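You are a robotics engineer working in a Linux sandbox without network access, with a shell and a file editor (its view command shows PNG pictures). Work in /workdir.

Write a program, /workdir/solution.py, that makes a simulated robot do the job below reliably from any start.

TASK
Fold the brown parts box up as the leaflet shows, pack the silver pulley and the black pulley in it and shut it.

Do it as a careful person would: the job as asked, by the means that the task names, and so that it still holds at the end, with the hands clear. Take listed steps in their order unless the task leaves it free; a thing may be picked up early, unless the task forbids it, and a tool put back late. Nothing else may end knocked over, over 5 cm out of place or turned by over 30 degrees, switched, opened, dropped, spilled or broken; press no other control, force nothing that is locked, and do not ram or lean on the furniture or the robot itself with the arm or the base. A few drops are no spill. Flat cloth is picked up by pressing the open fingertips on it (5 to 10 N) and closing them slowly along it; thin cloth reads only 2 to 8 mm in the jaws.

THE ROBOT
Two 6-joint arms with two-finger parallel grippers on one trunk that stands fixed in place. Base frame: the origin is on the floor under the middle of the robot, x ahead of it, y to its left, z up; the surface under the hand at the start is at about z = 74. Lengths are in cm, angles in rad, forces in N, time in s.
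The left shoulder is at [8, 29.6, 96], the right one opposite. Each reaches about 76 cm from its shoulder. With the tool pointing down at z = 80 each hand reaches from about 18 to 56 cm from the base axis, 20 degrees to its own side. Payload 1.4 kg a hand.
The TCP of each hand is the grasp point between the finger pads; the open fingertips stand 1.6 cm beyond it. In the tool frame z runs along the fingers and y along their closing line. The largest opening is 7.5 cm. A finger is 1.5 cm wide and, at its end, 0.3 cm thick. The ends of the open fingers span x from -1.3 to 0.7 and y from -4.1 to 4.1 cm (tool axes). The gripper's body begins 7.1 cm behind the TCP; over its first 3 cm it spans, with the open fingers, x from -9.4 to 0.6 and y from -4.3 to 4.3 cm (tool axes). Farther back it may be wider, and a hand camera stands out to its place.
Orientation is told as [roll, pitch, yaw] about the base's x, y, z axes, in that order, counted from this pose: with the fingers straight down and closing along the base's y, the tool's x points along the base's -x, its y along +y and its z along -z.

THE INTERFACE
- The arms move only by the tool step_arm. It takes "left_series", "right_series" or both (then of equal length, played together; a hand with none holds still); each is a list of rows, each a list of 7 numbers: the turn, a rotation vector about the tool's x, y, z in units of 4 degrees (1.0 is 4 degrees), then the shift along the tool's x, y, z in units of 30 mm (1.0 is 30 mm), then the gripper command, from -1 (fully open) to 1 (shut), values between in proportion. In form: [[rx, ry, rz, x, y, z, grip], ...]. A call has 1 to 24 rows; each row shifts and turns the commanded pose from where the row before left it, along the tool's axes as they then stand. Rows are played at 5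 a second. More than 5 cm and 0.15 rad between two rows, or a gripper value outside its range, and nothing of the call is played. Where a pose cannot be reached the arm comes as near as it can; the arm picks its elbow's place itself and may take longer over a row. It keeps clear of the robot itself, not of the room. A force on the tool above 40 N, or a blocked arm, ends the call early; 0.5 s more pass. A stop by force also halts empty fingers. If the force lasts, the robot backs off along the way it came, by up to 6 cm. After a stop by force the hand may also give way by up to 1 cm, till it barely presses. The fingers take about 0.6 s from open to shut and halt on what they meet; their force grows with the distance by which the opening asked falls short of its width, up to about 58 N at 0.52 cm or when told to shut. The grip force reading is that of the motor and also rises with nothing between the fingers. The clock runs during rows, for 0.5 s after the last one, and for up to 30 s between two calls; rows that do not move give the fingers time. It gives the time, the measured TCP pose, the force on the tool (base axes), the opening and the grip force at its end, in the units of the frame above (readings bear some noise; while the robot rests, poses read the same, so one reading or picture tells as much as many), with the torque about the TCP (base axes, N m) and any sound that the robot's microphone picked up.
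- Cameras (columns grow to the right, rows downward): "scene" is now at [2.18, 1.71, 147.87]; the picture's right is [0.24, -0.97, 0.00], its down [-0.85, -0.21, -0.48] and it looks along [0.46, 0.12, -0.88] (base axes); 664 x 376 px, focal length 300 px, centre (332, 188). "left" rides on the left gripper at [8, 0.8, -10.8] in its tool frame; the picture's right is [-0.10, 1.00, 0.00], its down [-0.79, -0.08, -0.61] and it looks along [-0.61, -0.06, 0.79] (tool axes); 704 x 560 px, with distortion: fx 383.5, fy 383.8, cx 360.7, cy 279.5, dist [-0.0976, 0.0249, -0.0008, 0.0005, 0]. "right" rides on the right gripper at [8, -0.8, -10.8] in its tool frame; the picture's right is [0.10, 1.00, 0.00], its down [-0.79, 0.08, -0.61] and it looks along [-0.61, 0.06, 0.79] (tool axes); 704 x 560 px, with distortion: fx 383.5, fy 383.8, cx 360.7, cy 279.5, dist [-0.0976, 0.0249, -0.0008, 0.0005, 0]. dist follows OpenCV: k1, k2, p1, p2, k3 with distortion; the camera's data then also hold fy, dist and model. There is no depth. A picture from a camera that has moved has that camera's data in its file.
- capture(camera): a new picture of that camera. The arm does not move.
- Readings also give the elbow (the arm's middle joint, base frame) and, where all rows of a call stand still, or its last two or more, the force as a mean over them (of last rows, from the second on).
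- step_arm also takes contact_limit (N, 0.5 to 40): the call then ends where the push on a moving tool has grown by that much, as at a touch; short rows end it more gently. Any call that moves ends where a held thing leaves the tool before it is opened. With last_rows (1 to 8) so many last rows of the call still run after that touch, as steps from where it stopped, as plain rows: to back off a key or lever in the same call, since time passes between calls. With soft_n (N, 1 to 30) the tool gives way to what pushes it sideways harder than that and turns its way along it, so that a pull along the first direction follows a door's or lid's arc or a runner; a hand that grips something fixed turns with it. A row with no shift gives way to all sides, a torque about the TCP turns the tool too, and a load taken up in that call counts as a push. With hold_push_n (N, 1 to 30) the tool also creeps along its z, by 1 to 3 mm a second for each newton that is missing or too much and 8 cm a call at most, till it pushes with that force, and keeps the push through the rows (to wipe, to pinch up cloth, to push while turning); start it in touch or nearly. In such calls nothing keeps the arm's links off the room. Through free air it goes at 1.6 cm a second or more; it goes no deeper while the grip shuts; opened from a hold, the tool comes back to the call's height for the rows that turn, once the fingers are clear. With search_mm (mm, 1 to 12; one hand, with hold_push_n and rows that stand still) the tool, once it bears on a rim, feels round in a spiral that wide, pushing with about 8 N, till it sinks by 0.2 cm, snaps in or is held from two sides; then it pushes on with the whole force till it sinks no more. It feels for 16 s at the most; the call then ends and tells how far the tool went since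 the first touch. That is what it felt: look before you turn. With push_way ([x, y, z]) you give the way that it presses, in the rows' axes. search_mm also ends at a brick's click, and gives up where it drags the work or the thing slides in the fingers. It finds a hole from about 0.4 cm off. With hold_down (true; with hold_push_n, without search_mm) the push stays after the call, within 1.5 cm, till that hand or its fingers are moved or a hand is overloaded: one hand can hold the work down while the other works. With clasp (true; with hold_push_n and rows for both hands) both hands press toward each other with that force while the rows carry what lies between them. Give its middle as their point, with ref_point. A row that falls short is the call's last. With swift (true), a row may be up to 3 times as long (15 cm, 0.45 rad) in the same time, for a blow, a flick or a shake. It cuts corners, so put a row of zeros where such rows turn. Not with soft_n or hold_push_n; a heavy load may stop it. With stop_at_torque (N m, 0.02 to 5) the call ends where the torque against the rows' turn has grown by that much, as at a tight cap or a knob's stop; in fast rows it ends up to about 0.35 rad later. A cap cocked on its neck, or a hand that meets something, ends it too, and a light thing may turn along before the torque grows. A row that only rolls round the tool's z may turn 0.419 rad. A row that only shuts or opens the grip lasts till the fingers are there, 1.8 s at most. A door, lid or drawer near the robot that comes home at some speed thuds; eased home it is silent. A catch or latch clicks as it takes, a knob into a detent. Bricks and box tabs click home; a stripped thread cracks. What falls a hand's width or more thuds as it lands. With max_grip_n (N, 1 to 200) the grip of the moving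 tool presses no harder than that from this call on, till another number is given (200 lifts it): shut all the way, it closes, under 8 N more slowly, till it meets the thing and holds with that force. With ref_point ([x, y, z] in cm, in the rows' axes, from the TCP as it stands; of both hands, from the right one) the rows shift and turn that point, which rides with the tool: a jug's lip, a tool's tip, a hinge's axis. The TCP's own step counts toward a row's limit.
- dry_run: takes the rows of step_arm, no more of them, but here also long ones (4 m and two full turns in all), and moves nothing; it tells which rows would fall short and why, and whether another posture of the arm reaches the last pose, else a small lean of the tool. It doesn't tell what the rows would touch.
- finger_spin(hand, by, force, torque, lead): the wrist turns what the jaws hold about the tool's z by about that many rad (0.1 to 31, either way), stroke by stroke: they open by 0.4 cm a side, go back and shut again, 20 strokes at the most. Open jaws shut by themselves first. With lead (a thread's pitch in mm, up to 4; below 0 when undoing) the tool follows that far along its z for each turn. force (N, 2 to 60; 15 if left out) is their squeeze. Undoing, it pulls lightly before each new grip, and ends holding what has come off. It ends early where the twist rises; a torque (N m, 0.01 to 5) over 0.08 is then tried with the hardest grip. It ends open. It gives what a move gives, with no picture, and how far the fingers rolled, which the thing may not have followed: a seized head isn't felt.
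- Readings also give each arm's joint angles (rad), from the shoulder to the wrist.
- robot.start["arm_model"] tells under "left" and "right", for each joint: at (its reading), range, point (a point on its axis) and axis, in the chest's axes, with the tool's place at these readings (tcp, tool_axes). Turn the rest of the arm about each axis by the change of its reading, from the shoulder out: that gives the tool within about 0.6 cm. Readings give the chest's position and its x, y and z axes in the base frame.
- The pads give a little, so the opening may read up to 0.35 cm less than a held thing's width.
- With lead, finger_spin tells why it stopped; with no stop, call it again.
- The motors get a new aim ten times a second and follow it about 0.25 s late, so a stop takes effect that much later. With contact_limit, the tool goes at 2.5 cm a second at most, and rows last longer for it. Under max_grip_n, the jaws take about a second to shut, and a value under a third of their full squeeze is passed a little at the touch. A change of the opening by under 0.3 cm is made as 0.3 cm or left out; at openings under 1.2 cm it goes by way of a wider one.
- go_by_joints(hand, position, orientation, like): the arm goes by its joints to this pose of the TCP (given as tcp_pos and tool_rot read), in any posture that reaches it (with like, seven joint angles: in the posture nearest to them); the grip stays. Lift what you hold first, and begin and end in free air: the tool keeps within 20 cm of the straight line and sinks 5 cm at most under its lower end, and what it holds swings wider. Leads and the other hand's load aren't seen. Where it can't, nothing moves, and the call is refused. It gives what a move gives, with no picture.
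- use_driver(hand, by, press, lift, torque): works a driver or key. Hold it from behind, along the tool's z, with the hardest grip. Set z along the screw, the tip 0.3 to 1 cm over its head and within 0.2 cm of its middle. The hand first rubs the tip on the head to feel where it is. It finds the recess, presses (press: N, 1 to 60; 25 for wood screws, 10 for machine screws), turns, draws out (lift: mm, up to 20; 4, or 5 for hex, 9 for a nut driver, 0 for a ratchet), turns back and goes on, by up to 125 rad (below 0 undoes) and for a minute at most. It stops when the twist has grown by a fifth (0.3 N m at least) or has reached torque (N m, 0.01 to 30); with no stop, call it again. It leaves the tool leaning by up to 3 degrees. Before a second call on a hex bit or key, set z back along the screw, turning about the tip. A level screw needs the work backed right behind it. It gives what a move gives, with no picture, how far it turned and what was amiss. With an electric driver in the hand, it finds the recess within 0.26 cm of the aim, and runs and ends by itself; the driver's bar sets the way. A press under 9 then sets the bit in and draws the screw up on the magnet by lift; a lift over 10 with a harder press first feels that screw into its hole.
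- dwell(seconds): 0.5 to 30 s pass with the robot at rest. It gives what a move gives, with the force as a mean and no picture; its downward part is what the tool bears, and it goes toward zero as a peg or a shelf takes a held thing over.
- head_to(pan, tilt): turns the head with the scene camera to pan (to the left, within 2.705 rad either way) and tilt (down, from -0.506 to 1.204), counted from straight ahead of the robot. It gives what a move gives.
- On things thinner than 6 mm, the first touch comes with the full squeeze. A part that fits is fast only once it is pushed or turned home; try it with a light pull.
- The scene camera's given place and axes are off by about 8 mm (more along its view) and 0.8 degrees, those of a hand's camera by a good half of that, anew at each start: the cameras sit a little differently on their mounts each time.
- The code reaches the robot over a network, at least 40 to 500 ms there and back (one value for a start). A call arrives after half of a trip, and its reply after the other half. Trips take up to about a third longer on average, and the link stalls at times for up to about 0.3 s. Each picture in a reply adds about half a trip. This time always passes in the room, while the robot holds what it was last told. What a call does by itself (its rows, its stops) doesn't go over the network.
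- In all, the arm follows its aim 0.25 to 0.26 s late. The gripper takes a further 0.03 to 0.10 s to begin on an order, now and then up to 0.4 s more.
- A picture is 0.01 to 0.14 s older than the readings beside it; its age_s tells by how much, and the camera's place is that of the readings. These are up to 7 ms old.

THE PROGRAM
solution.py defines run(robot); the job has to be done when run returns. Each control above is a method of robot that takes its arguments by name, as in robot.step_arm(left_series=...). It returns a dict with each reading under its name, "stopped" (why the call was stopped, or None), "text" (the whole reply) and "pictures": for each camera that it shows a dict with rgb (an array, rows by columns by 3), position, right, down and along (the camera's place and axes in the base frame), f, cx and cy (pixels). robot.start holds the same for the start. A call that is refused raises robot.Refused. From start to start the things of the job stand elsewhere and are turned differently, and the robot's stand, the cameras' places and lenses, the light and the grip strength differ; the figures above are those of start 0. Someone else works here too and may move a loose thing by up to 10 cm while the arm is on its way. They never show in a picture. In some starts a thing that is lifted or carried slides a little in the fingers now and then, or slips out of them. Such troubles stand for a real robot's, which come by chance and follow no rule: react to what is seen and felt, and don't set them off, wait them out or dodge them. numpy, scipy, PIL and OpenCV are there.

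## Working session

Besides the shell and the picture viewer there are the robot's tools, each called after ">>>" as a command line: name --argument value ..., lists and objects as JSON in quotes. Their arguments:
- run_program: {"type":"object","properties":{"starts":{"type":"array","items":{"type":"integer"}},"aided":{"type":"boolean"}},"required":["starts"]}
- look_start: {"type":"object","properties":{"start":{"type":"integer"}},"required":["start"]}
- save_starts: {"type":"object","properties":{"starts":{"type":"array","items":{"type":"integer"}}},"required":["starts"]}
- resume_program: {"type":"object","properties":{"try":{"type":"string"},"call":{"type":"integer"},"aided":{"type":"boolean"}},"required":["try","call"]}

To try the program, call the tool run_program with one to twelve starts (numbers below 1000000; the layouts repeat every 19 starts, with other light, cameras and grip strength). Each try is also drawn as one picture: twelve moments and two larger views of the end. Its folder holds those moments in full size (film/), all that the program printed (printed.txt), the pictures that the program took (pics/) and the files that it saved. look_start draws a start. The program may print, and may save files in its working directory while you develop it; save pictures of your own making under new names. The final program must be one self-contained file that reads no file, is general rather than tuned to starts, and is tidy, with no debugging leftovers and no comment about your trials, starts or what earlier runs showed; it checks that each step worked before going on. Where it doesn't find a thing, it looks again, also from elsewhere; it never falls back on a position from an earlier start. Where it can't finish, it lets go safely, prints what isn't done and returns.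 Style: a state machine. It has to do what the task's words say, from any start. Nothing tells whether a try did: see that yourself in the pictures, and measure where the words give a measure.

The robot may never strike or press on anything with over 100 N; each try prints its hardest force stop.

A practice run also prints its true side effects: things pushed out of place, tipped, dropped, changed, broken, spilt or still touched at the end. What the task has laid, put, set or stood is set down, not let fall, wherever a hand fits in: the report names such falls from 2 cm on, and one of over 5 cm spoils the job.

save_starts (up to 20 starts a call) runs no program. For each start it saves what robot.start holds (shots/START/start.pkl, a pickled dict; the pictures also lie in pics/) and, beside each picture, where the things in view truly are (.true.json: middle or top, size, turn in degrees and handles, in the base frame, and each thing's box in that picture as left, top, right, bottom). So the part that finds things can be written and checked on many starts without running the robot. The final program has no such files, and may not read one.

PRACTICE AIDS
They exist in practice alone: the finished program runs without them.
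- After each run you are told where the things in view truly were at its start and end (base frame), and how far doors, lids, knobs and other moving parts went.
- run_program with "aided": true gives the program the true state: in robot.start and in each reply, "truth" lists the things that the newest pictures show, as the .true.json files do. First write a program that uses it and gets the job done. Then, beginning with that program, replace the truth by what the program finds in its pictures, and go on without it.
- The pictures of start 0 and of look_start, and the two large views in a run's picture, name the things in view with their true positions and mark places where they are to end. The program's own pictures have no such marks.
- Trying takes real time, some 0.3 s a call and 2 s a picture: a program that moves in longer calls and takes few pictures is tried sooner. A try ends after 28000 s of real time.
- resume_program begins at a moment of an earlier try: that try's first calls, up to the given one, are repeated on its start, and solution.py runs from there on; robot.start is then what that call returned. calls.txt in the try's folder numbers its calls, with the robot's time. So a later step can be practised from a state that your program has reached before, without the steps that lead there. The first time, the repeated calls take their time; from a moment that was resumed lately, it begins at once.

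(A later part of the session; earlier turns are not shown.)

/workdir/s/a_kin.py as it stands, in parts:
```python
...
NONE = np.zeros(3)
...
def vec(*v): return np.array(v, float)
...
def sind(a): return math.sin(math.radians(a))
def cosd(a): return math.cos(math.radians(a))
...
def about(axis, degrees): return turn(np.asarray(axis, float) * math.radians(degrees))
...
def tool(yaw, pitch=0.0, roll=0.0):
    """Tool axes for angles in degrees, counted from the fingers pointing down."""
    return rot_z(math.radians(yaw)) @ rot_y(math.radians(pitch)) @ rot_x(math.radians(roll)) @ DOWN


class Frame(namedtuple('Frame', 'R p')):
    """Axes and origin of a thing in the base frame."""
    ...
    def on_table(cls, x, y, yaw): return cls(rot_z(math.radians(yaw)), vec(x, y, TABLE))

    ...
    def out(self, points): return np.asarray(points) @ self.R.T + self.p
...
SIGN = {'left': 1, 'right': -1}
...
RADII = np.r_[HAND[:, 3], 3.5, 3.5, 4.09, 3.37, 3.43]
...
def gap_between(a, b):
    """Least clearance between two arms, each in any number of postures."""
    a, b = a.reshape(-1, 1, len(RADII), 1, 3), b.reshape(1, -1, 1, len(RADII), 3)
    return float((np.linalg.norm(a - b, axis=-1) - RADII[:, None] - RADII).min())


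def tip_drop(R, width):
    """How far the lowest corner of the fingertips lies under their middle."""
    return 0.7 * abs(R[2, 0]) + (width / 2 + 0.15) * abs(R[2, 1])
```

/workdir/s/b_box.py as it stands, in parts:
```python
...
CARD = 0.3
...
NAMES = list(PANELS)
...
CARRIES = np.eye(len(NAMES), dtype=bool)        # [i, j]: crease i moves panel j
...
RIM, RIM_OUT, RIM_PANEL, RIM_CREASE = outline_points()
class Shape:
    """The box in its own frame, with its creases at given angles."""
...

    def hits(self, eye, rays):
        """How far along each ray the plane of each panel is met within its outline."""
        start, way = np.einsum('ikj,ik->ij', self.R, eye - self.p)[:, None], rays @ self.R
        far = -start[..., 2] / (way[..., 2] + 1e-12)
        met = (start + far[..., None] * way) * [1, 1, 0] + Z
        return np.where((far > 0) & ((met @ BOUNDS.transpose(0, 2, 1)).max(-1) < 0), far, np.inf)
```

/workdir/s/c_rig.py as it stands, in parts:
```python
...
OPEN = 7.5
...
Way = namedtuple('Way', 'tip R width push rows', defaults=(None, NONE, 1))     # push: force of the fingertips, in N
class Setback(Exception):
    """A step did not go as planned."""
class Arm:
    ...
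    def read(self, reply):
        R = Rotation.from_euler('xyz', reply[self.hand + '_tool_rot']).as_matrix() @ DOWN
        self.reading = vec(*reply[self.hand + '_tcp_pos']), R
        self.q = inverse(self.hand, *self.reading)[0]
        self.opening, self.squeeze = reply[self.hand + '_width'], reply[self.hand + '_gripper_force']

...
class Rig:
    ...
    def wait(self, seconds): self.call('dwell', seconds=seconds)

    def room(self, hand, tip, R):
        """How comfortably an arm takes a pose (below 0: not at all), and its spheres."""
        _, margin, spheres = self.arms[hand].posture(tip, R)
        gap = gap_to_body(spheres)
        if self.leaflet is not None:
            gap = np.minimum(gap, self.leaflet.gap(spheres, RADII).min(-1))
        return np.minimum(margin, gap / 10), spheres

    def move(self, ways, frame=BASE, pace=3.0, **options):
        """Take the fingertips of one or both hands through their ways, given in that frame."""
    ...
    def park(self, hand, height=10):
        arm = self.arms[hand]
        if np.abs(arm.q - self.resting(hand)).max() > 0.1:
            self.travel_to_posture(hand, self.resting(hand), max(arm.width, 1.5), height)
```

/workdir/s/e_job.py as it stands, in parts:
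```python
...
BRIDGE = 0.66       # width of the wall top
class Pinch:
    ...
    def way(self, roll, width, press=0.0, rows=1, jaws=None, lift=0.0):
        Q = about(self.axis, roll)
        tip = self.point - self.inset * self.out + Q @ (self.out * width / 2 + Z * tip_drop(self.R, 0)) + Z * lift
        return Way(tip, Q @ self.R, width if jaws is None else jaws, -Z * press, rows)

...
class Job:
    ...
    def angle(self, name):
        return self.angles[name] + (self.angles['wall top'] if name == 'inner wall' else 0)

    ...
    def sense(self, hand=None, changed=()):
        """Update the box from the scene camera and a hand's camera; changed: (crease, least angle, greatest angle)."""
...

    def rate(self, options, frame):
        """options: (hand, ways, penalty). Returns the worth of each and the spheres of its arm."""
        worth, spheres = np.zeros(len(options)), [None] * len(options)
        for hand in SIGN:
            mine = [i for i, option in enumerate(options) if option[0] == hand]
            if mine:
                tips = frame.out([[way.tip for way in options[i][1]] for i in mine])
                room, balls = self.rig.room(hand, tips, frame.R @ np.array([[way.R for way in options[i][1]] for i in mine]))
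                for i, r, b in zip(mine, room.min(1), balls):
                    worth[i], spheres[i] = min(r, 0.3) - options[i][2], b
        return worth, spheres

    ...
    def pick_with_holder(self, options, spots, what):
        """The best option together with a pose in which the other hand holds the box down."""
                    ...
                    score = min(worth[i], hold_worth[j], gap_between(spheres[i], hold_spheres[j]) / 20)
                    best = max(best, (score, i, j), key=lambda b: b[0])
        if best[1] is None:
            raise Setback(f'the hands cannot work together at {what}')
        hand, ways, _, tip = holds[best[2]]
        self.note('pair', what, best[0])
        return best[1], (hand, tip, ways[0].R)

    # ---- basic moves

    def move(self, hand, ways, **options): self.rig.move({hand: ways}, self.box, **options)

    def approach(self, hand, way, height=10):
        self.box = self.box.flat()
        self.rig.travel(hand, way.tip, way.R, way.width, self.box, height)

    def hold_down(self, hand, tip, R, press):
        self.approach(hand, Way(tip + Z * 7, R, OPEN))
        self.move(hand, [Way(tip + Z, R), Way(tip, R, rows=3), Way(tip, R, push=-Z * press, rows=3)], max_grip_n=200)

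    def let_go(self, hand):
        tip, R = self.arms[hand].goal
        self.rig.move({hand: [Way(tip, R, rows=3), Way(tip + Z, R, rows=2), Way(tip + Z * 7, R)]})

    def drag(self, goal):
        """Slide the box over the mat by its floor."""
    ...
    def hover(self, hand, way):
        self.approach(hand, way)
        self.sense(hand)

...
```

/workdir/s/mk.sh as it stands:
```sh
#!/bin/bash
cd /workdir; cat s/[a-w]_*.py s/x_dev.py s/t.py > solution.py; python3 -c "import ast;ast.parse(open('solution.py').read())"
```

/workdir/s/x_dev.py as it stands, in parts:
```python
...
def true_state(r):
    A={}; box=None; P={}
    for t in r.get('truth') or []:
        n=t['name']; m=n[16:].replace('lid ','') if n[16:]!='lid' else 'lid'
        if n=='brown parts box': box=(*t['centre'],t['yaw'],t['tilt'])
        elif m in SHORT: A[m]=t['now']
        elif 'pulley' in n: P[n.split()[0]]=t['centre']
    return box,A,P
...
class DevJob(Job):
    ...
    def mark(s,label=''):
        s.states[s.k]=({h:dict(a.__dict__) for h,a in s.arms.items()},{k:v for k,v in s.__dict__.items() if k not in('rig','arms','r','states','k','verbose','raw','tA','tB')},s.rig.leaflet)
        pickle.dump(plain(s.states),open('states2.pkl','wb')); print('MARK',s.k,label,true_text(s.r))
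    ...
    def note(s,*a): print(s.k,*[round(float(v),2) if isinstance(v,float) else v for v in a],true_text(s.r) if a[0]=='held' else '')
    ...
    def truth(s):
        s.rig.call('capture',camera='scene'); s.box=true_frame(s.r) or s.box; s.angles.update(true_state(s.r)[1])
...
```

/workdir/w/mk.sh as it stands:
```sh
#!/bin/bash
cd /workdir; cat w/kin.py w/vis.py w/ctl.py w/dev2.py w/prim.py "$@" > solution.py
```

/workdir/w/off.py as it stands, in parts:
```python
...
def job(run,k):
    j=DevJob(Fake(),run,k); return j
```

```bash
cd /workdir; cat > s/t.py <<'EOF'
def heading(a): return vec(0, -cosd(a), sind(a))
def front_point(wall, top, inner, along):
    """A point beside the outer face of the inner wall, `along` from its crease, where a fingertip's middle touches it."""
    total = wall + top + inner
    return vec(0, -8.16, CARD / 2) + 3.91 * heading(wall) + BRIDGE * heading(wall + top) + along * heading(total) + CARD * heading(total - 90)
def sweep_way(R, point, lean, push=NONE, rows=1, width=3.0):
    Q = about(X, lean)
    return Way(point + X * 0.8 * R[0, 0] + Q @ Y * (width + CARD) / 2, Q @ R, width, push, rows)
def sweep(self, top):
    hem = self.angle('inner wall'); wall0=self.angles['front wall']
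    tools = [tool(yaw, pitch) for yaw in (0, 180) for pitch in (0, -10, 10)]
    start=vec(0,-17.8,0.15)
    options = [(hand, [sweep_way(R, start+Z*4, 50), sweep_way(R, start-Z, 50), sweep_way(R, front_point(90,0,hem,2.5), 45),sweep_way(R, front_point(90,80,hem,3), 35)],
                0.3 * abs(R[2, 0])) for hand in SIGN for R in tools]
    i, (holder, tip, Rh) = self.pick_with_holder(options, ((0, 2), (0, 4), (0, 5.5)), 'the front wall')
    hand, R = options[i][0], tools[i % len(tools)]
    self.note('sweep', hand, holder, tip, R[:, 0], Rh[:, 0], Rh[:, 2])
    self.rig.park(hand)
    self.hold_down(holder, tip, Rh, 22)
    self.hover(hand, sweep_way(R, start+Z*4, 50))
    self.lock_state = hand, R, holder
    self.mark('sweep hover'); self.verbose=True
    under=vec(0,-15.3,0.15)
    self.move(hand,[sweep_way(R,start+Z,50),sweep_way(R,start,50,-Z*3,4),sweep_way(R,under,50,-Z*2+Y,6)],max_grip_n=200)
    inner=hem+4
    def pose(wall,t,along,lean,f): return sweep_way(R,front_point(wall,t,inner,along),lean,heading(wall+t+inner+90)*f)
    for A in ((5,12,20,28,36,44),(52,60,68,76,84,90)):
        self.move(hand,[pose(a,4,2.5-a/200,50,2) for a in A])
    for T in np.arange(10,top+1,20):
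        self.move(hand,[pose(90,t,2.05+t/100,50-t/6,5) for t in (T-6,T+2,T+10)])
    self.rig.wait(12); self.note('held'); self.verbose=False
    T+=10
    self.move(hand,[pose(20+70*k,T*k,2.05+T*k/100,50-T*k/6,0) for k in np.linspace(1,0.2,9)])
    self.sense(hand,[('front wall',20,80),('wall top',0,70)])
    self.mark('swept')
def run(robot):
    j=DevJob(robot,'051',168)
    j.drag(Frame.on_table(40,8.5,-2))
    j.truth(); j.mark('dragged')
    sweep(j,70)
EOF
sh s/mk.sh
```

```text
(no output)
```

>>> resume_program --try "051_start6" --call 168 --aided true

```text
start 6: the program crashed; ended at 503 s after 14 calls; force stops 1, the hardest at 40 N; side effects: pk box is still touched; picture: runs/064_start6/film.png
truly, at the start (base frame, cm): brown parts box middle [34.8, 3.3, 74.1], turned -19.0 degrees; silver pulley middle [51.8, -10.0, 75.3], turned 134.0 degrees; brown parts box inside top [34.9, 3.5, 74.3], turned -19.0 degrees; black pulley middle [29.3, -18.9, 75.3], turned 109.0 degrees; brown parts box left back ear middle [27.6, 16.4, 74.1], turned to 0.0 degrees (shut 90.0, open 0.0); brown parts box back wall middle [38.1, 12.9, 74.1], turned to -0.0 degrees (shut 90.0, open 0.0); brown parts box left side middle [24.3, 6.9, 74.1], turned to 0.0 degrees (shut 90.0, open 0.0); brown parts box left lid wing middle [31.7, 25.5, 74.1], turned to 0.0 degrees (shut 90.0, open 0.0); brown parts box lid middle [41.2, 22.0, 74.1], turned to 0.0 degrees (shut 90.0, open 0.0); brown parts box inner wall middle [30.1, -10.5, 74.1], turned to 0.0 degrees (shut 90.0, open 0.0); brown parts box right back ear middle [48.6, 9.3, 74.1], turned to 0.0 degrees (shut 90.0, open 0.0); brown parts box left front ear middle [21.0, -2.8, 74.1], turned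 to 0.0 degrees (shut 90.0, open 0.0); brown parts box wall top middle [30.8, -8.4, 74.1], turned to 0.0 degrees (shut 90.0, open 0.0); brown parts box front wall middle [31.6, -6.3, 74.1], turned to -0.0 degrees (shut 90.0, open 0.0); brown parts box right side middle [45.3, -0.3, 74.1], turned to 0.0 degrees (shut 90.0, open 0.0); brown parts box right lid wing middle [50.9, 19.0, 74.1], turned to 0.0 degrees (shut 90.0, open 0.0)
truly, at the end (base frame, cm): brown parts box middle [39.9, 9.1, 74.1], turned -4.0 degrees; silver pulley middle [51.8, -10.0, 75.3], turned 134.0 degrees; brown parts box inside top [39.9, 9.3, 74.3], turned -4.0 degrees; black pulley middle [29.3, -18.9, 75.3], turned 109.0 degrees; brown parts box inner wall middle [38.8, -5.5, 74.5], turned to 9.1 degrees (shut 90.0, open 0.0); brown parts box back wall middle [40.7, 19.2, 74.1], turned to 0.0 degrees (shut 90.0, open 0.0); brown parts box wall top middle [39.0, -3.3, 74.2], turned to -0.7 degrees (shut 90.0, open 0.0); brown parts box front wall middle [39.2, -1.0, 74.2], turned to 0.3 degrees (shut 90.0, open 0.0); brown parts box right back ear middle [47.9, 16.6, 76.6], turned to 83.8 degrees (shut 90.0, open 0.0); brown parts box left back ear middle [33.0, 17.8, 76.6], turned to 80.8 degrees (shut 90.0, open 0.0); brown parts box left front ear middle [32.0, 1.3, 76.6], turned to 77.5 degrees (shut 90.0, open 0.0); brown parts box right side middle [49.5, 8.4, 76.1], turned to 76.1 degrees (shut 90.0, open 0.0); brown parts box right front ear middle [46.6, 0.2, 76.6], turned to 75.9 degrees (shut 90.0, open 0.0); brown parts box left side middle [30.3, 9.8, 76.1], turned to 75.3 degrees (shut 90.0, open 0.0); brown parts box lid middle [41.4, 28.8, 74.1], turned to -0.0 degrees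 (shut 90.0, open 0.0); brown parts box right lid wing middle [51.5, 28.3, 74.2], turned to 0.0 degrees (shut 90.0, open 0.0)
truly, parts that move: brown parts box left back ear turns from 90 (shut) to 0 (open) degrees: 0 at the start, 0 to 81 on the way, 80.8 at the end; brown parts box back wall turns from 90 (shut) to 0 (open) degrees: -0 at the start, -0.1 to -0 on the way, 0 at the end; brown parts box left side turns from 90 (shut) to 0 (open) degrees: 0 at the start, 0 to 75.3 on the way, 75.3 at the end; brown parts box left lid wing turns from 90 (shut) to 0 (open) degrees: 0 at the start, 0 to 0 on the way, 0 at the end; brown parts box lid turns from 90 (shut) to 0 (open) degrees: 0 at the start, 0 to 0 on the way, -0 at the end; brown parts box inner wall turns from 90 (shut) to 0 (open) degrees: 0 at the start, 0 to 27.8 on the way, 9.1 at the end; brown parts box right back ear turns from 90 (shut) to 0 (open) degrees: 0 at the start, 0 to 84 on the way, 83.8 at the end; brown parts box left front ear turns from 90 (shut) to 0 (open) degrees: 0 at the start, 0 to 77.7 on the way, 77.5 at the end
  see 175 left [ 0.34  0.72 -0.44] 382/0.05 351/0.60 BAD LFE 72 true 78
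MARK 176 dragged LS=75 RS=76 LFE=78 RFE=76 LBE=81 RBE=84 IW=9 B(39.9,9.2,74.2,-4.0,0)
176 pair the front wall 0.27 
176 sweep right left [0.   5.5  0.63] [-1.  0.  0.] [ 0.    0.88 -0.47] [-0.   -0.47 -0.88] 
MARK 181 sweep hover LS=75 RS=76 LFE=78 RFE=76 LBE=81 RBE=84 IW=9 B(39.9,9.2,74.1,-4.0,0)
   NOTE 182 stopped in row 11 (right hand): the force on the tool passed its limit at 40 N (the readings are from after the stop); the commanded pose is now the measured one
  182 r to [ -0.8  -14.24   1.41] err [-0.14 -1.52 -0.02] [-1.1  0.3 -0.5] w3.0 g0.0 LS=75 RS=76 LFE=78 RFE=76 LBE=81 RBE=84 IW=9 B(39.9,9.1,74.1,-4.0,0)
Traceback (most recent call last):
  File "solution.py", line 1027, in run
    sweep(j,70)
    ~~~~~^^^^^^
  File "solution.py", line 1011, in sweep
    self.move(hand,[sweep_way(R,start+Z,50),sweep_way(R,start,50,-Z*3,4),sweep_way(R,under,50,-Z*2+Y,6)],max_grip_n=200)
    ~~~~~~~~~^^^^^^^^^^^^^^^^^^^^^^^^^^^^^^^^^^^^^^^^^^^^^^^^^^^^^^^^^^^^^^^^^^^^^^^^^^^^^^^^^^^^^^^^^^^^^^^^^^^^^^^^^^^
  File "solution.py", line 709, in move
    def move(self, hand, ways, **options): self.rig.move({hand: ways}, self.box, **options)
                                           ~~~~~~~~~~~~~^^^^^^^^^^^^^^^^^^^^^^^^^^^^^^^^^^^
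  File "solution.py", line 310, in move
    self.play(tracks, **options)
    ~~~~~~~~~^^^^^^^^^^^^^^^^^^^
  File "solution.py", line 334, in play
    raise Setback(f'the move was cut short ({reply["stopped"] or "out of reach"})')
<run_path>.Setback: the move was cut short (stopped in row 11 (right hand): the force on the tool passed its limit at 40 N (the readings are from after the stop); the commanded pose is now the measured one)
```

```bash
cd /workdir; tail -8 runs/064_start6/calls.txt | cut -c1-900; ls runs/064_start6/pics
```

```text
175 485.5 s capture
176 485.9 s capture
177 490.9 s step_arm
178 494.2 s step_arm
179 499.1 s step_arm
180 499.3 s capture
181 499.6 s capture
182 502.6 s step_arm
208_scene.json
208_scene.png
214_left.json
214_left.png
215_scene.json
215_scene.png
216_scene.json
216_scene.png
220_right.json
220_right.png
221_scene.json
221_scene.png
```

View /workdir/runs/064_start6/film.png

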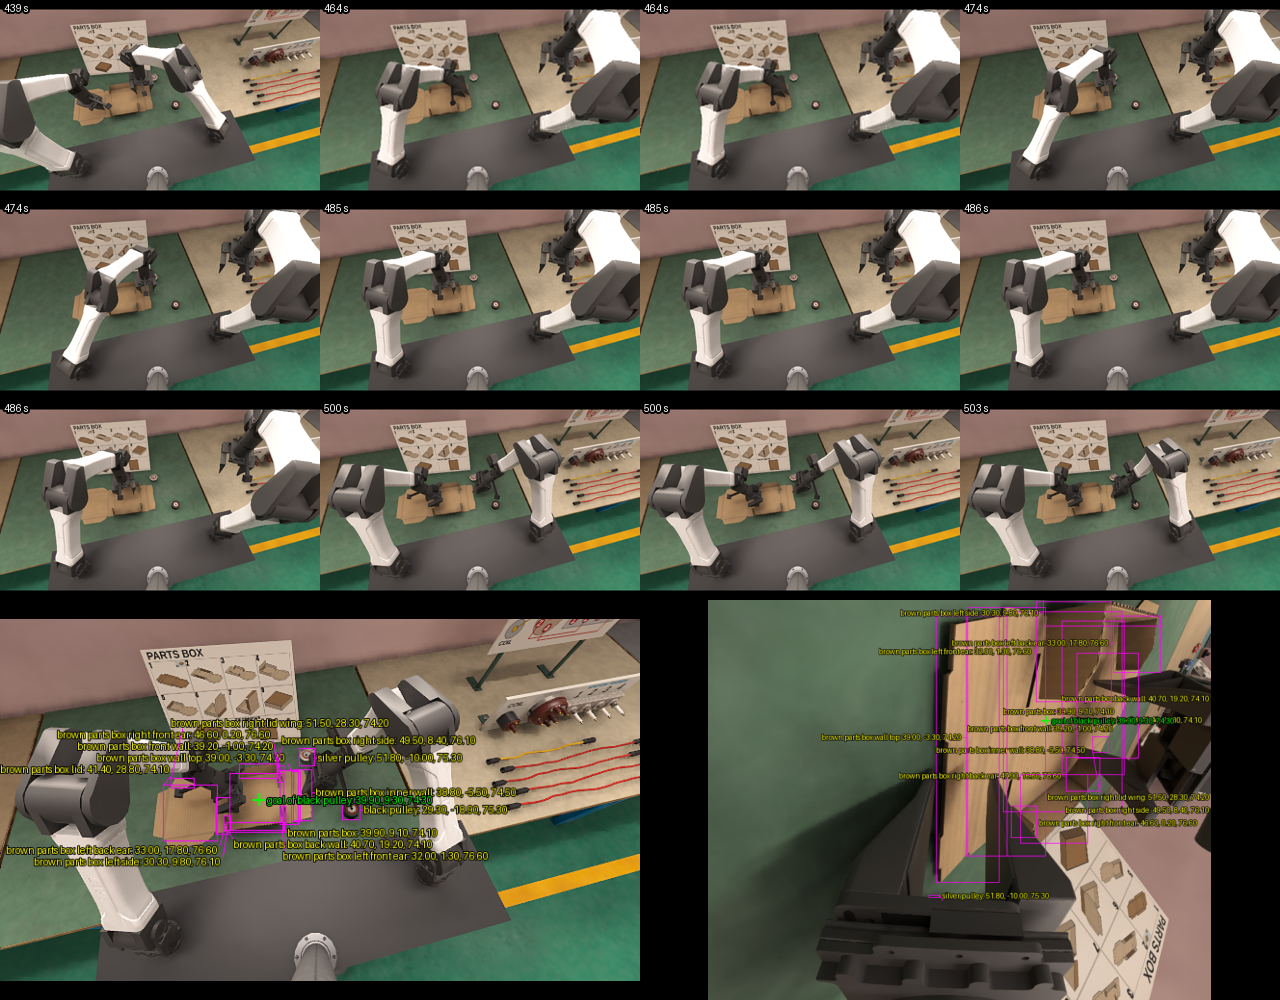

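```bash
cd /workdir; python3 - <<'EOF'
s=open('s/t.py').read()
s=s.replace("start=vec(0,-17.8,0.15)","start=vec(0,-17.8,0.55)").replace("under=vec(0,-15.3,0.15)","under=vec(0,-15.3,0.55)")
s=s.replace("sweep_way(R,start,50,-Z*3,4),sweep_way(R,under,50,-Z*2+Y,6)],max_grip_n=200)","sweep_way(R,start,50,NONE,4),sweep_way(R,start,50,NONE,2)],max_grip_n=200)\n    self.move(hand,[sweep_way(R,under,50,NONE,6)])")
s=s.replace("'051',168","'051',178").replace("40,8.5,-2","40,8,-2")
open('s/t.py','w').write(s)
EOF
sh s/mk.sh
```

```text
(no output)
```

>>> resume_program --try "051_start6" --call 178 --aided true

```text
start 6: the program ran to its end; ended at 553 s after 25 calls; force stops 0; side effects: pk box is still touched; pk box inner is still touched; pk box back is still touched; picture: runs/065_start6/film.png
truly, at the start (base frame, cm): brown parts box middle [34.8, 3.3, 74.1], turned -19.0 degrees; silver pulley middle [51.8, -10.0, 75.3], turned 134.0 degrees; brown parts box inside top [34.9, 3.5, 74.3], turned -19.0 degrees; black pulley middle [29.3, -18.9, 75.3], turned 109.0 degrees; brown parts box left back ear middle [27.6, 16.4, 74.1], turned to 0.0 degrees (shut 90.0, open 0.0); brown parts box back wall middle [38.1, 12.9, 74.1], turned to -0.0 degrees (shut 90.0, open 0.0); brown parts box left side middle [24.3, 6.9, 74.1], turned to 0.0 degrees (shut 90.0, open 0.0); brown parts box left lid wing middle [31.7, 25.5, 74.1], turned to 0.0 degrees (shut 90.0, open 0.0); brown parts box lid middle [41.2, 22.0, 74.1], turned to 0.0 degrees (shut 90.0, open 0.0); brown parts box inner wall middle [30.1, -10.5, 74.1], turned to 0.0 degrees (shut 90.0, open 0.0); brown parts box right back ear middle [48.6, 9.3, 74.1], turned to 0.0 degrees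 (shut 90.0, open 0.0); brown parts box left front ear middle [21.0, -2.8, 74.1], turned to 0.0 degrees (shut 90.0, open 0.0); brown parts box wall top middle [30.8, -8.4, 74.1], turned to 0.0 degrees (shut 90.0, open 0.0); brown parts box front wall middle [31.6, -6.3, 74.1], turned to -0.0 degrees (shut 90.0, open 0.0); brown parts box right side middle [45.3, -0.3, 74.1], turned to 0.0 degrees (shut 90.0, open 0.0); brown parts box right lid wing middle [50.9, 19.0, 74.1], turned to 0.0 degrees (shut 90.0, open 0.0)
truly, at the end (base frame, cm): brown parts box middle [39.9, 8.9, 74.1], turned -5.0 degrees; silver pulley middle [51.8, -10.0, 75.3], turned 134.0 degrees; brown parts box inside top [39.9, 9.1, 74.3], turned -5.0 degrees; black pulley middle [29.3, -18.9, 75.3], turned 109.0 degrees; brown parts box inner wall middle [39.1, -1.5, 79.8], turned to 33.5 degrees (shut 90.0, open 0.0); brown parts box wall top middle [39.1, -1.6, 77.6], turned to 9.2 degrees (shut 90.0, open 0.0); brown parts box back wall middle [40.7, 19.0, 74.1], turned to 0.0 degrees (shut 90.0, open 0.0); brown parts box front wall middle [39.2, -0.3, 75.7], turned to 54.3 degrees (shut 90.0, open 0.0); brown parts box right back ear middle [48.1, 16.4, 76.6], turned to 83.7 degrees (shut 90.0, open 0.0); brown parts box left back ear middle [33.0, 17.7, 76.6], turned to 80.7 degrees (shut 90.0, open 0.0); brown parts box left front ear middle [31.8, 1.2, 76.7], turned to 77.7 degrees (shut 90.0, open 0.0); brown parts box right front ear middle [46.7, 0.0, 76.7], turned to 76.0 degrees (shut 90.0, open 0.0); brown parts box right side middle [49.6, 8.2, 76.0], turned to 72.9 degrees (shut 90.0, open 0.0); brown parts box left side middle [30.2, 9.7, 76.0], turned to 72.9 degrees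 (shut 90.0, open 0.0); brown parts box lid middle [41.5, 28.6, 74.1], turned to 0.0 degrees (shut 90.0, open 0.0); brown parts box right lid wing middle [51.7, 28.1, 74.2], turned to 0.0 degrees (shut 90.0, open 0.0)
truly, parts that move: brown parts box left back ear turns from 90 (shut) to 0 (open) degrees: 0 at the start, 0 to 80.7 on the way, 80.7 at the end; brown parts box back wall turns from 90 (shut) to 0 (open) degrees: -0 at the start, -0 to -0 on the way, 0 at the end; brown parts box left side turns from 90 (shut) to 0 (open) degrees: 0 at the start, 0 to 75.3 on the way, 72.9 at the end; brown parts box left lid wing turns from 90 (shut) to 0 (open) degrees: 0 at the start, 0 to 0 on the way, 0 at the end; brown parts box lid turns from 90 (shut) to 0 (open) degrees: 0 at the start, 0 to 0 on the way, 0 at the end; brown parts box inner wall turns from 90 (shut) to 0 (open) degrees: 0 at the start, 0 to 60 on the way, 33.5 at the end; brown parts box right back ear turns from 90 (shut) to 0 (open) degrees: 0 at the start, 0 to 83.9 on the way, 83.7 at the end; brown parts box left front ear turns from 90 (shut) to 0 (open) degrees: 0 at the start, 0 to 113.3 on the way, 77.7 at the end
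  see 185 left [ 0.28  1.5  -0.38] 368/-0.04 350/0.60 BAD LFE 73 true 77
MARK 186 dragged LS=75 RS=76 LFE=77 RFE=76 LBE=81 RBE=84 IW=21 B(39.9,8.9,74.2,-5.0,0)
186 pair the front wall 0.29 
186 sweep right left [0.   5.5  0.45] [-1.  0.  0.] [-0.85 -0.49  0.21] [-0.18 -0.1  -0.98] 
MARK 191 sweep hover LS=75 RS=76 LFE=77 RFE=76 LBE=81 RBE=84 IW=21 B(39.9,8.9,74.1,-5.0,0)
  192 r to [ -0.8  -16.74   1.81] err [-0.03 -0.13  0.17] [-0.5  0.3 -0.4] w3.0 g0.0 LS=75 RS=76 LFE=77 RFE=76 LBE=81 RBE=84 IW=21 B(39.9,8.9,74.1,-5.0,0)
  193 r to [ -0.8  -14.24   1.81] err [-0.14 -0.21  0.04] [-0.1  0.2 -0.2] w3.0 g0.3 LS=75 RS=76 LFE=77 RFE=76 LBE=81 RBE=84 IW=21 B(39.9,8.9,74.1,-5.0,0)
  194 r to [ -0.8  -11.32   6.71] err [-0.04 -0.63 -0.81] [-1.  -0.2 -0.7] w3.1 g0.9 LS=75 RS=76 LFE=77 RFE=76 LBE=81 RBE=84 FW=29 WT=8 IW=32 B(39.9,8.9,74.1,-5.0,0)
  195 r to [-0.8  -6.34  7.93] err [-0.13 -0.39  0.06] [-0.5 -0.  -0.2] w3.0 g0.6 LS=75 RS=73 LFE=86 RFE=86 LBE=81 RBE=84 FW=79 WT=8 IW=33 B(39.9,8.9,74.1,-5.0,0)
  196 r to [-0.8  -5.44  7.69] err [-0.13  0.05 -0.02] [-0.3 -0.5  0.1] w3.0 g0.0 LS=75 RS=73 LFE=91 RFE=92 LBE=81 RBE=84 FW=91 WT=8 IW=33 B(39.9,8.9,74.1,-5.0,0)
  197 r to [-0.8  -4.45  7.02] err [-0.08 -0.18  0.1 ] [-0. -0. -0.] w3.0 g0.1 LS=75 RS=73 LFE=107 RFE=105 LBE=81 RBE=84 FW=94 WT=11 IW=38 B(39.9,8.9,74.1,-5.0,0)
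  198 r to [-0.8  -3.71  6.  ] err [-0.06 -0.4   0.27] [-0.2  0.3 -0.1] w3.0 g0.0 LS=74 RS=73 LFE=113 RFE=109 LBE=81 RBE=84 FW=96 WT=17 IW=50 B(39.9,8.9,74.1,-5.0,0)
  199 r to [-0.8  -3.35  4.73] err [-0.02 -0.55  0.96] [ 0.1  0.9 -0.3] w3.0 g0.1 LS=74 RS=73 LFE=113 RFE=109 LBE=81 RBE=84 FW=96 WT=20 IW=58 B(39.9,8.9,74.1,-5.0,0)
200 held LS=73 RS=73 LFE=111 RFE=110 LBE=81 RBE=84 FW=96 WT=20 IW=60 B(39.9,8.9,74.1,-5.0,0)
  see 203 right [-0.04 -0.11  0.25] 284/0.36 446/0.53 FW=62 WT=0 BAD FW 62 true 54 BAD WT 0 true 9 BAD IW 21 true 34
MARK 203 swept LS=73 RS=73 LFE=78 RFE=76 LBE=81 RBE=84 FW=54 WT=9 IW=34 B(39.9,8.9,74.1,-5.0,0)
```

```bash
cd /workdir; cp s/t.py w/t_sweep.py; python3 - <<'EOF'
s=open('s/t.py').read()
s=s[:s.index('def sweep(self')]+'''
def run(robot):
    j=DevJob(robot,'065',191); hand,R,holder=j.lock_state
    start=vec(0,-17.8,0.55); under=vec(0,-15.3,0.55)
    j.move(hand,[sweep_way(R,start+Z,50),sweep_way(R,start,50,NONE,4),sweep_way(R,under,50,NONE,6)],max_grip_n=200)
    def pose(wall,f): return sweep_way(R,front_point(wall,6,31,2.5),50,heading(wall+37+90)*f,2)
    def rep(l):
        A=true_state(j.r)[1]; print(l,*['%.1f'%A.get(k,-99) for k in('front wall','wall top','inner wall')],end=' | ')
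    for a in (-4,0,4,8,12,16,20,25,30,40,50,60,70,76):
        j.move(hand,[pose(a,2)]); rep('u')
    print()
    for k in range(3): j.rig.wait(6); rep('w')
    print()
    for a in (70,64,58,52,46,40,34,40,46,52,58,64,70,76,82):
        j.move(hand,[pose(a,0)]); rep('d')
'''
open('s/t.py','w').write(s)
EOF
sh s/mk.sh
```

```text
(no output)
```

>>> resume_program --try "065_start6" --call 191 --aided true

```text
start 6: the program ran to its end; ended at 578 s after 33 calls; force stops 0; side effects: pk box is still touched; pk box inner is still touched; pk box back is still touched; picture: runs/066_start6/film.png
truly, at the start (base frame, cm): brown parts box middle [34.8, 3.3, 74.1], turned -19.0 degrees; silver pulley middle [51.8, -10.0, 75.3], turned 134.0 degrees; brown parts box inside top [34.9, 3.5, 74.3], turned -19.0 degrees; black pulley middle [29.3, -18.9, 75.3], turned 109.0 degrees; brown parts box left back ear middle [27.6, 16.4, 74.1], turned to 0.0 degrees (shut 90.0, open 0.0); brown parts box back wall middle [38.1, 12.9, 74.1], turned to -0.0 degrees (shut 90.0, open 0.0); brown parts box left side middle [24.3, 6.9, 74.1], turned to 0.0 degrees (shut 90.0, open 0.0); brown parts box left lid wing middle [31.7, 25.5, 74.1], turned to 0.0 degrees (shut 90.0, open 0.0); brown parts box lid middle [41.2, 22.0, 74.1], turned to 0.0 degrees (shut 90.0, open 0.0); brown parts box inner wall middle [30.1, -10.5, 74.1], turned to 0.0 degrees (shut 90.0, open 0.0); brown parts box right back ear middle [48.6, 9.3, 74.1], turned to 0.0 degrees (shut 90.0, open 0.0); brown parts box left front ear middle [21.0, -2.8, 74.1], turned to 0.0 degrees (shut 90.0, open 0.0); brown parts box wall top middle [30.8, -8.4, 74.1], turned to 0.0 degrees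 (shut 90.0, open 0.0); brown parts box front wall middle [31.6, -6.3, 74.1], turned to -0.0 degrees (shut 90.0, open 0.0); brown parts box right side middle [45.3, -0.3, 74.1], turned to 0.0 degrees (shut 90.0, open 0.0); brown parts box right lid wing middle [50.9, 19.0, 74.1], turned to 0.0 degrees (shut 90.0, open 0.0)
truly, at the end (base frame, cm): brown parts box middle [39.9, 9.0, 74.1], turned -5.0 degrees; silver pulley middle [51.8, -10.0, 75.3], turned 134.0 degrees; brown parts box inside top [39.9, 9.1, 74.3], turned -5.0 degrees; black pulley middle [29.3, -18.9, 75.3], turned 109.0 degrees; brown parts box inner wall middle [39.2, 0.5, 80.5], turned to 26.1 degrees (shut 90.0, open 0.0); brown parts box wall top middle [39.2, 0.0, 78.3], turned to 4.3 degrees (shut 90.0, open 0.0); brown parts box back wall middle [40.7, 19.1, 74.1], turned to 0.0 degrees (shut 90.0, open 0.0); brown parts box front wall middle [39.2, 0.4, 76.1], turned to 77.7 degrees (shut 90.0, open 0.0); brown parts box right back ear middle [48.2, 16.4, 76.7], turned to 83.7 degrees (shut 90.0, open 0.0); brown parts box left back ear middle [33.1, 17.7, 76.6], turned to 80.7 degrees (shut 90.0, open 0.0); brown parts box left front ear middle [32.0, 1.6, 76.6], turned to 85.6 degrees (shut 90.0, open 0.0); brown parts box right side middle [49.6, 8.2, 76.0], turned to 72.4 degrees (shut 90.0, open 0.0); brown parts box left side middle [30.3, 9.7, 76.1], turned to 75.3 degrees (shut 90.0, open 0.0); brown parts box lid middle [41.5, 28.6, 74.1], turned to 0.0 degrees (shut 90.0, open 0.0); brown parts box right lid wing middle [51.7, 28.1, 74.2], turned to 0.0 degrees (shut 90.0, open 0.0); brown parts box left lid wing middle [31.4, 29.7, 74.2], turned to 0.0 degrees (shut 90.0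, open 0.0)
truly, parts that move: brown parts box left back ear turns from 90 (shut) to 0 (open) degrees: 0 at the start, 0 to 80.7 on the way, 80.7 at the end; brown parts box back wall turns from 90 (shut) to 0 (open) degrees: -0 at the start, -0 to -0 on the way, 0 at the end; brown parts box left side turns from 90 (shut) to 0 (open) degrees: 0 at the start, 0 to 75.3 on the way, 75.3 at the end; brown parts box left lid wing turns from 90 (shut) to 0 (open) degrees: 0 at the start, 0 to 0 on the way, 0 at the end; brown parts box lid turns from 90 (shut) to 0 (open) degrees: 0 at the start, 0 to 0 on the way, 0 at the end; brown parts box inner wall turns from 90 (shut) to 0 (open) degrees: 0 at the start, 0 to 34.3 on the way, 26.1 at the end; brown parts box right back ear turns from 90 (shut) to 0 (open) degrees: 0 at the start, 0 to 83.7 on the way, 83.7 at the end; brown parts box left front ear turns from 90 (shut) to 0 (open) degrees: 0 at the start, 0 to 85.6 on the way, 85.6 at the end
u 3.7 1.6 22.3 | u 5.7 2.9 24.6 | u 7.9 4.0 26.5 | u 9.6 4.3 26.5 | u 11.7 4.4 26.5 | u 13.3 5.0 26.9 | u 15.4 6.0 28.7 | u 18.3 6.2 29.0 | u 23.1 6.3 29.3 | u 30.9 7.4 31.5 | u 41.1 8.6 34.3 | u 51.0 8.6 34.3 | u 62.4 8.6 34.3 | u 69.3 8.6 34.3 | 
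w 70.5 7.8 33.0 | w 71.0 7.6 32.7 | w 71.2 7.6 32.6 | 
d 70.3 5.5 29.0 | d 65.2 4.8 27.6 | d 60.1 3.9 26.1 | d 55.7 3.3 25.1 | d 50.4 2.6 24.0 | d 46.8 2.3 23.5 | d 42.4 1.7 22.6 | d 42.5 1.7 22.6 | d 46.8 1.7 22.6 | d 50.9 1.7 22.6 | d 56.0 2.0 22.6 | d 61.6 2.5 23.2 | d 66.8 3.2 24.1 | d 71.7 3.9 25.5 | d 77.7 4.3 26.1 |
```

```bash
cd /workdir; python3 - <<'EOF'
s=open('s/a_kin.py').read()
s=s.replace('''def tip_drop(R, width):''','''def gap_to_hand(points, tips, R, widths):
    """Least clearance between some points and the fingers and body of a hand, for an array of poses."""
    x, y, z = np.moveaxis(np.einsum('...ji,...nj->...ni', R, points - tips[..., None, :]), -1, 0)
    aside = np.abs(y) - widths[..., None] / 2
    finger = np.max([z, x - 0.85, (-x - 0.75 + 0.8 * z) / 1.28, -aside, aside - 0.3 + 0.2 * z, -z - 9], 0)
    return np.minimum(finger, np.max([z + 8.9, x - 1, -x - 9.2, np.abs(y) - 4.9], 0)).min(-1)


def tip_drop(R, width):''')
open('s/a_kin.py','w').write(s)
s=open('s/b_box.py').read()
s=s.replace('''    def hits(self''','''    def rims(self, without=()):
        """Points round the panels that stand off the mat, but for those that the named creases carry."""
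        points = np.einsum('nij,nj->ni', self.R[RIM_PANEL], RIM) + self.p[RIM_PANEL]
        return points[(points[:, 2] > 0.8) & ~CARRIES[[NAMES.index(name) for name in without]].any(0)[RIM_PANEL]][::2]

    def hits(self''')
open('s/b_box.py','w').write(s)
s=open('s/e_job.py').read()
a=s.index('    def rate('); b=s.index('    # ---- basic moves')
s=s[:a]+'''    def rate(self, options, avoid=()):
        """options: (hand, ways, penalty); avoid: points to keep clear of. Returns the worth of each and the spheres of its arm."""
        tips, axes, widths = (np.array([[way[k] for way in ways] for _, ways, _ in options], float) for k in range(3))
        worth, spheres = np.zeros(len(options)), np.zeros((*widths.shape, len(RADII), 3))
        for hand in SIGN:
            mine = np.array([option[0] == hand for option in options])
            if mine.any():
                room, spheres[mine] = self.rig.room(hand, self.box.out(tips[mine]), self.box.R @ axes[mine])
                worth[mine] = np.minimum(room.min(1), 0.3)
        for i in np.nonzero((worth > 0) & (len(avoid) > 0))[0]:
            worth[i] = min(worth[i], 0.08 + gap_to_hand(avoid, tips[i], axes[i], widths[i]).min() / 5)
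        return worth - [option[2] for option in options], spheres

    def pick(self, options, what, avoid=()):
        worth = self.rate(options, avoid)[0]
        if worth.max() < 0.03:
            raise Setback(f'no hand reaches {what}')
        return int(np.argmax(worth))

    def pick_with_holder(self, options, spots, what, avoid=(), holder_avoid=(), width=OPEN):
        """The best option together with a pose in which the other hand holds the box down."""
        worth, spheres = self.rate(options, avoid)
        poses = [(vec(*spot, CARD + tip_drop(R, width)), R, abs(pitch) + abs(roll)) for spot in spots for yaw in range(0, 360, 30)
                 for pitch in (-28, -14, 0, 12, 24) for roll in ((0,) if width else (-25, 0, 25)) for R in [tool(yaw, pitch, roll)]]
        holds = [(hand, [Way(tip + Z * dz, R, width) for dz in (7, 0, -3)], 0.001 * lean) for hand in SIGN for tip, R, lean in poses]
        hold_worth, hold_spheres = self.rate(holds)
        hold_worth = np.minimum(hold_worth, self.rate([(hand, ways[1:2], cost) for hand, ways, cost in holds], holder_avoid)[0])
        best = (0.03, None, None)
        for i in np.argsort(-worth)[:25]:
            for j in [j for j in np.argsort(-hold_worth) if holds[j][0] != options[i][0]][:200]:
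                if min(worth[i], hold_worth[j]) > best[0]:
                    score = min(worth[i], hold_worth[j], gap_between(spheres[i], hold_spheres[j]) / 20)
                    best = max(best, (score, i, j), key=lambda b: b[0])
        if best[1] is None:
            raise Setback(f'the hands cannot work together at {what}')
        hand, ways, _ = holds[best[2]]
        self.note('pair', what, best[0], worth[best[1]], hold_worth[best[2]])
        return best[1], (hand, ways[1])

'''+s[b:]
s=s.replace('''    def hold_down(self, hand, tip, R, press):
        self.approach(hand, Way(tip + Z * 7, R, OPEN))''','''    def hold_down(self, hand, way, press):
        tip, R = way.tip, way.R
        self.approach(hand, Way(tip + Z * 7, R, way.width))''')
open('s/e_job.py','w').write(s)
s=open('w/t_sweep.py').read()
s=s[:s.index('def sweep(self')].replace("point + X * 0.8 * R[0, 0]","point + X * (0.8 * R[0, 0] + x)").replace("def sweep_way(R, point, lean, push=NONE, rows=1, width=3.0):","def sweep_way(Rx, point, lean, push=NONE, rows=1, width=2.0):\n    R,x=Rx")+'''
def plan_top(self, top):
    hem = self.angle('inner wall')
    tools = [(tool(yaw, pitch),x) for yaw in (0, 180) for pitch in (0, -10, 10) for x in (-1.5,0,1.5)]
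    start=vec(0,-17.8,0.55)
    options = [(hand, [sweep_way(R, start+Z*4, 50), sweep_way(R, start-Z, 50), sweep_way(R, front_point(0,top,hem+15,3), 55)],
                0.3 * abs(R[0][2, 0])) for hand in SIGN for R in tools]
    end=Shape({**self.angles,'wall top':top,'inner wall':hem+15})
    i, hold = self.pick_with_holder(options, [(x,y) for x in (-3,0,3) for y in (-9.6,)], 'the front wall',holder_avoid=end.rims(),width=0)
    print(i,options[i][0],tools[i%len(tools)],hold)
    return options[i][0], tools[i % len(tools)], hold
'''
open('s/t.py','w').write(s)
EOF
cat > w/e.py <<'EOF'
exec(open('/workdir/w/off.py').read()); exec(open('/workdir/s/t.py').read())
j=job('065',186)
for top in (50,65,80,95):
    try: t=time.time(); plan_top(j,top); print(top,time.time()-t)
    except Setback as e: print(top,e)
EOF
python3 w/e.py
```

```text
186 pair the front wall 0.23 0.25 0.25 
25 right (array([[-0.98,  0.  , -0.17],
       [ 0.  ,  1.  ,  0.  ],
       [ 0.17,  0.  , -0.98]]), 0) ('left', Way(tip=array([ 3.  , -9.6 ,  0.64]), R=array([[-0.46, -0.87,  0.18],
       [-0.79,  0.3 , -0.53],
       [ 0.41, -0.39, -0.83]]), width=0, push=array([0., 0., 0.]), rows=1))
50 0.18133759498596191
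186 pair the front wall 0.21 0.25 0.21 
21 right (array([[-0.98,  0.  ,  0.17],
       [ 0.  ,  1.  ,  0.  ],
       [-0.17,  0.  , -0.98]]), -1.5) ('left', Way(tip=array([ 0.  , -9.6 ,  0.64]), R=array([[-0.79, -0.6 , -0.11],
       [-0.46,  0.7 , -0.55],
       [ 0.41, -0.39, -0.83]]), width=0, push=array([0., 0., 0.]), rows=1))
65 0.15265727043151855
186 pair the front wall 0.18 0.25 0.21 
21 right (array([[-0.98,  0.  ,  0.17],
       [ 0.  ,  1.  ,  0.  ],
       [-0.17,  0.  , -0.98]]), -1.5) ('left', Way(tip=array([ 0.  , -9.6 ,  0.64]), R=array([[-0.79, -0.6 , -0.11],
       [-0.46,  0.7 , -0.55],
       [ 0.41, -0.39, -0.83]]), width=0, push=array([0., 0., 0.]), rows=1))
80 0.12758636474609375
186 pair the front wall 0.13 0.25 0.13 
25 right (array([[-0.98,  0.  , -0.17],
       [ 0.  ,  1.  ,  0.  ],
       [ 0.17,  0.  , -0.98]]), 0) ('left', Way(tip=array([ 3.  , -9.6 ,  0.64]), R=array([[-0.46, -0.87,  0.18],
       [-0.79,  0.3 , -0.53],
       [ 0.41, -0.39, -0.83]]), width=0, push=array([0., 0., 0.]), rows=1))
95 0.10251855850219727
```

```bash
cd /workdir; cat >> s/t.py <<'EOF'
def sweep_top(self, top):
    hand,R,(holder,hold)=plan_top(self,top); hem=self.angle('inner wall')
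    start=vec(0,-17.8,0.55); under=vec(0,-15.0,0.55)
    self.rig.park(hand)
    self.hold_down(holder, hold, 20)
    self.hover(hand, sweep_way(R, start+Z*4, 50))
    self.lock_state = hand, R, holder
    self.mark('sweep hover'); self.verbose=True
    self.move(hand,[sweep_way(R,start+Z,50),sweep_way(R,start,50,NONE,4),sweep_way(R,under,50,NONE,6)],max_grip_n=200)
    inner=hem+17
    def pose(t,f): return sweep_way(R,front_point(0,t,inner,2.2+0.9*max(t,0)/top),50+t/20,heading(t+inner+70)*f)
    for T in np.array_split(np.linspace(-10,top,16),4):
        self.move(hand,[pose(t,4) for t in T]+[pose(T[-1],4)])
    self.rig.wait(12); self.note('held'); self.verbose=False
    self.move(hand,[pose(t,0) for t in np.linspace(top,0.5*top-30,9)])
    tip,Rw=self.arms[hand].goal
    self.rig.move({hand:[Way(tip-Rw[:,2]*5,Rw)]})
    self.let_go(holder)
    self.sense(hand,[('wall top',0,70)])
    self.mark('top bent')
def run(robot):
    j=DevJob(robot,'065',186)
    sweep_top(j,75)
EOF
sh s/mk.sh
```

```text
(no output)
```

>>> resume_program --try "065_start6" --call 186 --aided true

```text
start 6: the program ran to its end; ended at 554 s after 16 calls; force stops 0; side effects: none; picture: runs/067_start6/film.png
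truly, at the start (base frame, cm): brown parts box middle [34.8, 3.3, 74.1], turned -19.0 degrees; silver pulley middle [51.8, -10.0, 75.3], turned 134.0 degrees; brown parts box inside top [34.9, 3.5, 74.3], turned -19.0 degrees; black pulley middle [29.3, -18.9, 75.3], turned 109.0 degrees; brown parts box left back ear middle [27.6, 16.4, 74.1], turned to 0.0 degrees (shut 90.0, open 0.0); brown parts box back wall middle [38.1, 12.9, 74.1], turned to -0.0 degrees (shut 90.0, open 0.0); brown parts box left side middle [24.3, 6.9, 74.1], turned to 0.0 degrees (shut 90.0, open 0.0); brown parts box left lid wing middle [31.7, 25.5, 74.1], turned to 0.0 degrees (shut 90.0, open 0.0); brown parts box lid middle [41.2, 22.0, 74.1], turned to 0.0 degrees (shut 90.0, open 0.0); brown parts box inner wall middle [30.1, -10.5, 74.1], turned to 0.0 degrees (shut 90.0, open 0.0); brown parts box right back ear middle [48.6, 9.3, 74.1], turned to 0.0 degrees (shut 90.0, open 0.0); brown parts box left front ear middle [21.0, -2.8, 74.1], turned to 0.0 degrees (shut 90.0, open 0.0); brown parts box wall top middle [30.8, -8.4, 74.1], turned to 0.0 degrees (shut 90.0, open 0.0); brown parts box front wall middle [31.6, -6.3, 74.1], turned to -0.0 degrees (shut 90.0, open 0.0); brown parts box right side middle [45.3, -0.3, 74.1], turned to 0.0 degrees (shut 90.0, open 0.0); brown parts box right lid wing middle [50.9, 19.0, 74.1], turned to 0.0 degrees (shut 90.0, open 0.0)
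truly, at the end (base frame, cm): brown parts box middle [41.1, 9.5, 74.2], turned -12.0 degrees; silver pulley middle [51.8, -10.0, 75.3], turned 134.0 degrees; brown parts box inside top [41.1, 9.7, 74.3], turned -12.0 degrees; black pulley middle [29.3, -18.9, 75.3], turned 109.0 degrees; brown parts box inner wall middle [38.2, -4.7, 74.9], turned to 22.8 degrees (shut 90.0, open 0.0); brown parts box front wall middle [39.0, -0.4, 74.1], turned to -0.0 degrees (shut 90.0, open 0.0); brown parts box wall top middle [38.6, -2.7, 74.2], turned to 1.1 degrees (shut 90.0, open 0.0); brown parts box right front ear middle [46.6, -0.2, 76.6], turned to 75.9 degrees (shut 90.0, open 0.0); brown parts box left front ear middle [32.2, 2.8, 76.6], turned to 77.4 degrees (shut 90.0, open 0.0); brown parts box right side middle [50.5, 7.6, 76.1], turned to 76.0 degrees (shut 90.0, open 0.0); brown parts box left side middle [31.6, 11.4, 76.1], turned to 75.3 degrees (shut 90.0, open 0.0); brown parts box right back ear middle [50.0, 15.9, 76.6], turned to 83.7 degrees (shut 90.0, open 0.0); brown parts box left back ear middle [35.3, 19.0, 76.6], turned to 80.7 degrees (shut 90.0, open 0.0); brown parts box back wall middle [43.1, 19.4, 74.2], turned to -0.0 degrees (shut 90.0, open 0.0); brown parts box lid middle [45.0, 28.8, 74.1], turned to 0.0 degrees (shut 90.0, open 0.0); brown parts box right lid wing middle [55.0, 27.0, 74.2], turned to 0.0 degrees (shut 90.0, open 0.0)
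truly, parts that move: brown parts box left back ear turns from 90 (shut) to 0 (open) degrees: 0 at the start, 0 to 80.7 on the way, 80.7 at the end; brown parts box back wall turns from 90 (shut) to 0 (open) degrees: -0 at the start, -0 to -0 on the way, -0 at the end; brown parts box left side turns from 90 (shut) to 0 (open) degrees: 0 at the start, 0 to 75.3 on the way, 75.3 at the end; brown parts box left lid wing turns from 90 (shut) to 0 (open) degrees: 0 at the start, 0 to 0 on the way, 0 at the end; brown parts box lid turns from 90 (shut) to 0 (open) degrees: 0 at the start, 0 to 0 on the way, 0 at the end; brown parts box inner wall turns from 90 (shut) to 0 (open) degrees: 0 at the start, 0 to 43 on the way, 22.8 at the end; brown parts box right back ear turns from 90 (shut) to 0 (open) degrees: 0 at the start, 0 to 83.7 on the way, 83.7 at the end; brown parts box left front ear turns from 90 (shut) to 0 (open) degrees: 0 at the start, 0 to 77.4 on the way, 77.4 at the end
186 pair the front wall 0.19 0.25 0.21 
21 right (array([[-0.98,  0.  ,  0.17],
       [ 0.  ,  1.  ,  0.  ],
       [-0.17,  0.  , -0.98]]), -1.5) ('left', Way(tip=array([ 0.  , -9.6 ,  0.64]), R=array([[-0.79, -0.6 , -0.11],
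       [-0.46,  0.7 , -0.55],
       [ 0.41, -0.39, -0.83]]), width=0, push=array([0., 0., 0.]), rows=1))
MARK 191 sweep hover LS=75 RS=76 LFE=77 RFE=76 LBE=81 RBE=84 IW=21 B(39.9,8.9,74.2,-5.0,0)
  192 r to [ -2.29 -14.26   1.43] err [-0.18 -0.29 -0.12] [-0.4  0.3 -0.5] w2.0 g0.0 LS=75 RS=76 LFE=77 RFE=76 LBE=81 RBE=84 IW=21 B(39.9,8.9,74.2,-5.0,0)
  193 r to [ -2.29 -13.83   2.51] err [-0.08  0.13  0.16] [ 0.7 -0.1  0.4] w2.1 g1.4 LS=75 RS=76 LFE=77 RFE=76 LBE=81 RBE=84 FW=2 WT=8 IW=32 B(39.9,8.9,74.2,-5.0,0)
  194 r to [ -2.29 -13.19   3.62] err [-0.07 -0.2  -0.4 ] [-0.9 -0.1 -0.1] w2.1 g2.5 LS=75 RS=76 LFE=77 RFE=76 LBE=81 RBE=84 FW=5 WT=11 IW=36 B(39.9,8.9,74.2,-5.0,0)
  195 r to [ -2.29 -12.08   4.41] err [-0.29 -0.76 -1.05] [-2.3  0.6 -0.8] w2.1 g2.6 LS=75 RS=76 LFE=77 RFE=76 LBE=81 RBE=84 FW=6 WT=12 IW=39 B(40.3,9.2,74.2,-7.0,0)
  196 r to [ -2.29 -10.65   4.69] err [-0.64 -1.37 -1.43] [-3.6  1.8 -1.3] w2.1 g2.0 LS=75 RS=76 LFE=77 RFE=76 LBE=81 RBE=84 FW=4 WT=13 IW=43 B(41.0,9.6,74.2,-11.0,0)
197 held LS=75 RS=76 LFE=77 RFE=76 LBE=81 RBE=84 FW=4 WT=13 IW=43 B(41.0,9.6,74.2,-12.0,0)
  see 202 right [-0.36 -0.21  0.3 ] 430/0.54 385/0.55 WT=24 BAD WT 24 true 1 BAD IW -5 true 23
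MARK 202 top bent LS=75 RS=76 LFE=77 RFE=76 LBE=81 RBE=84 IW=23 B(41.1,9.5,74.2,-12.0,0)
```

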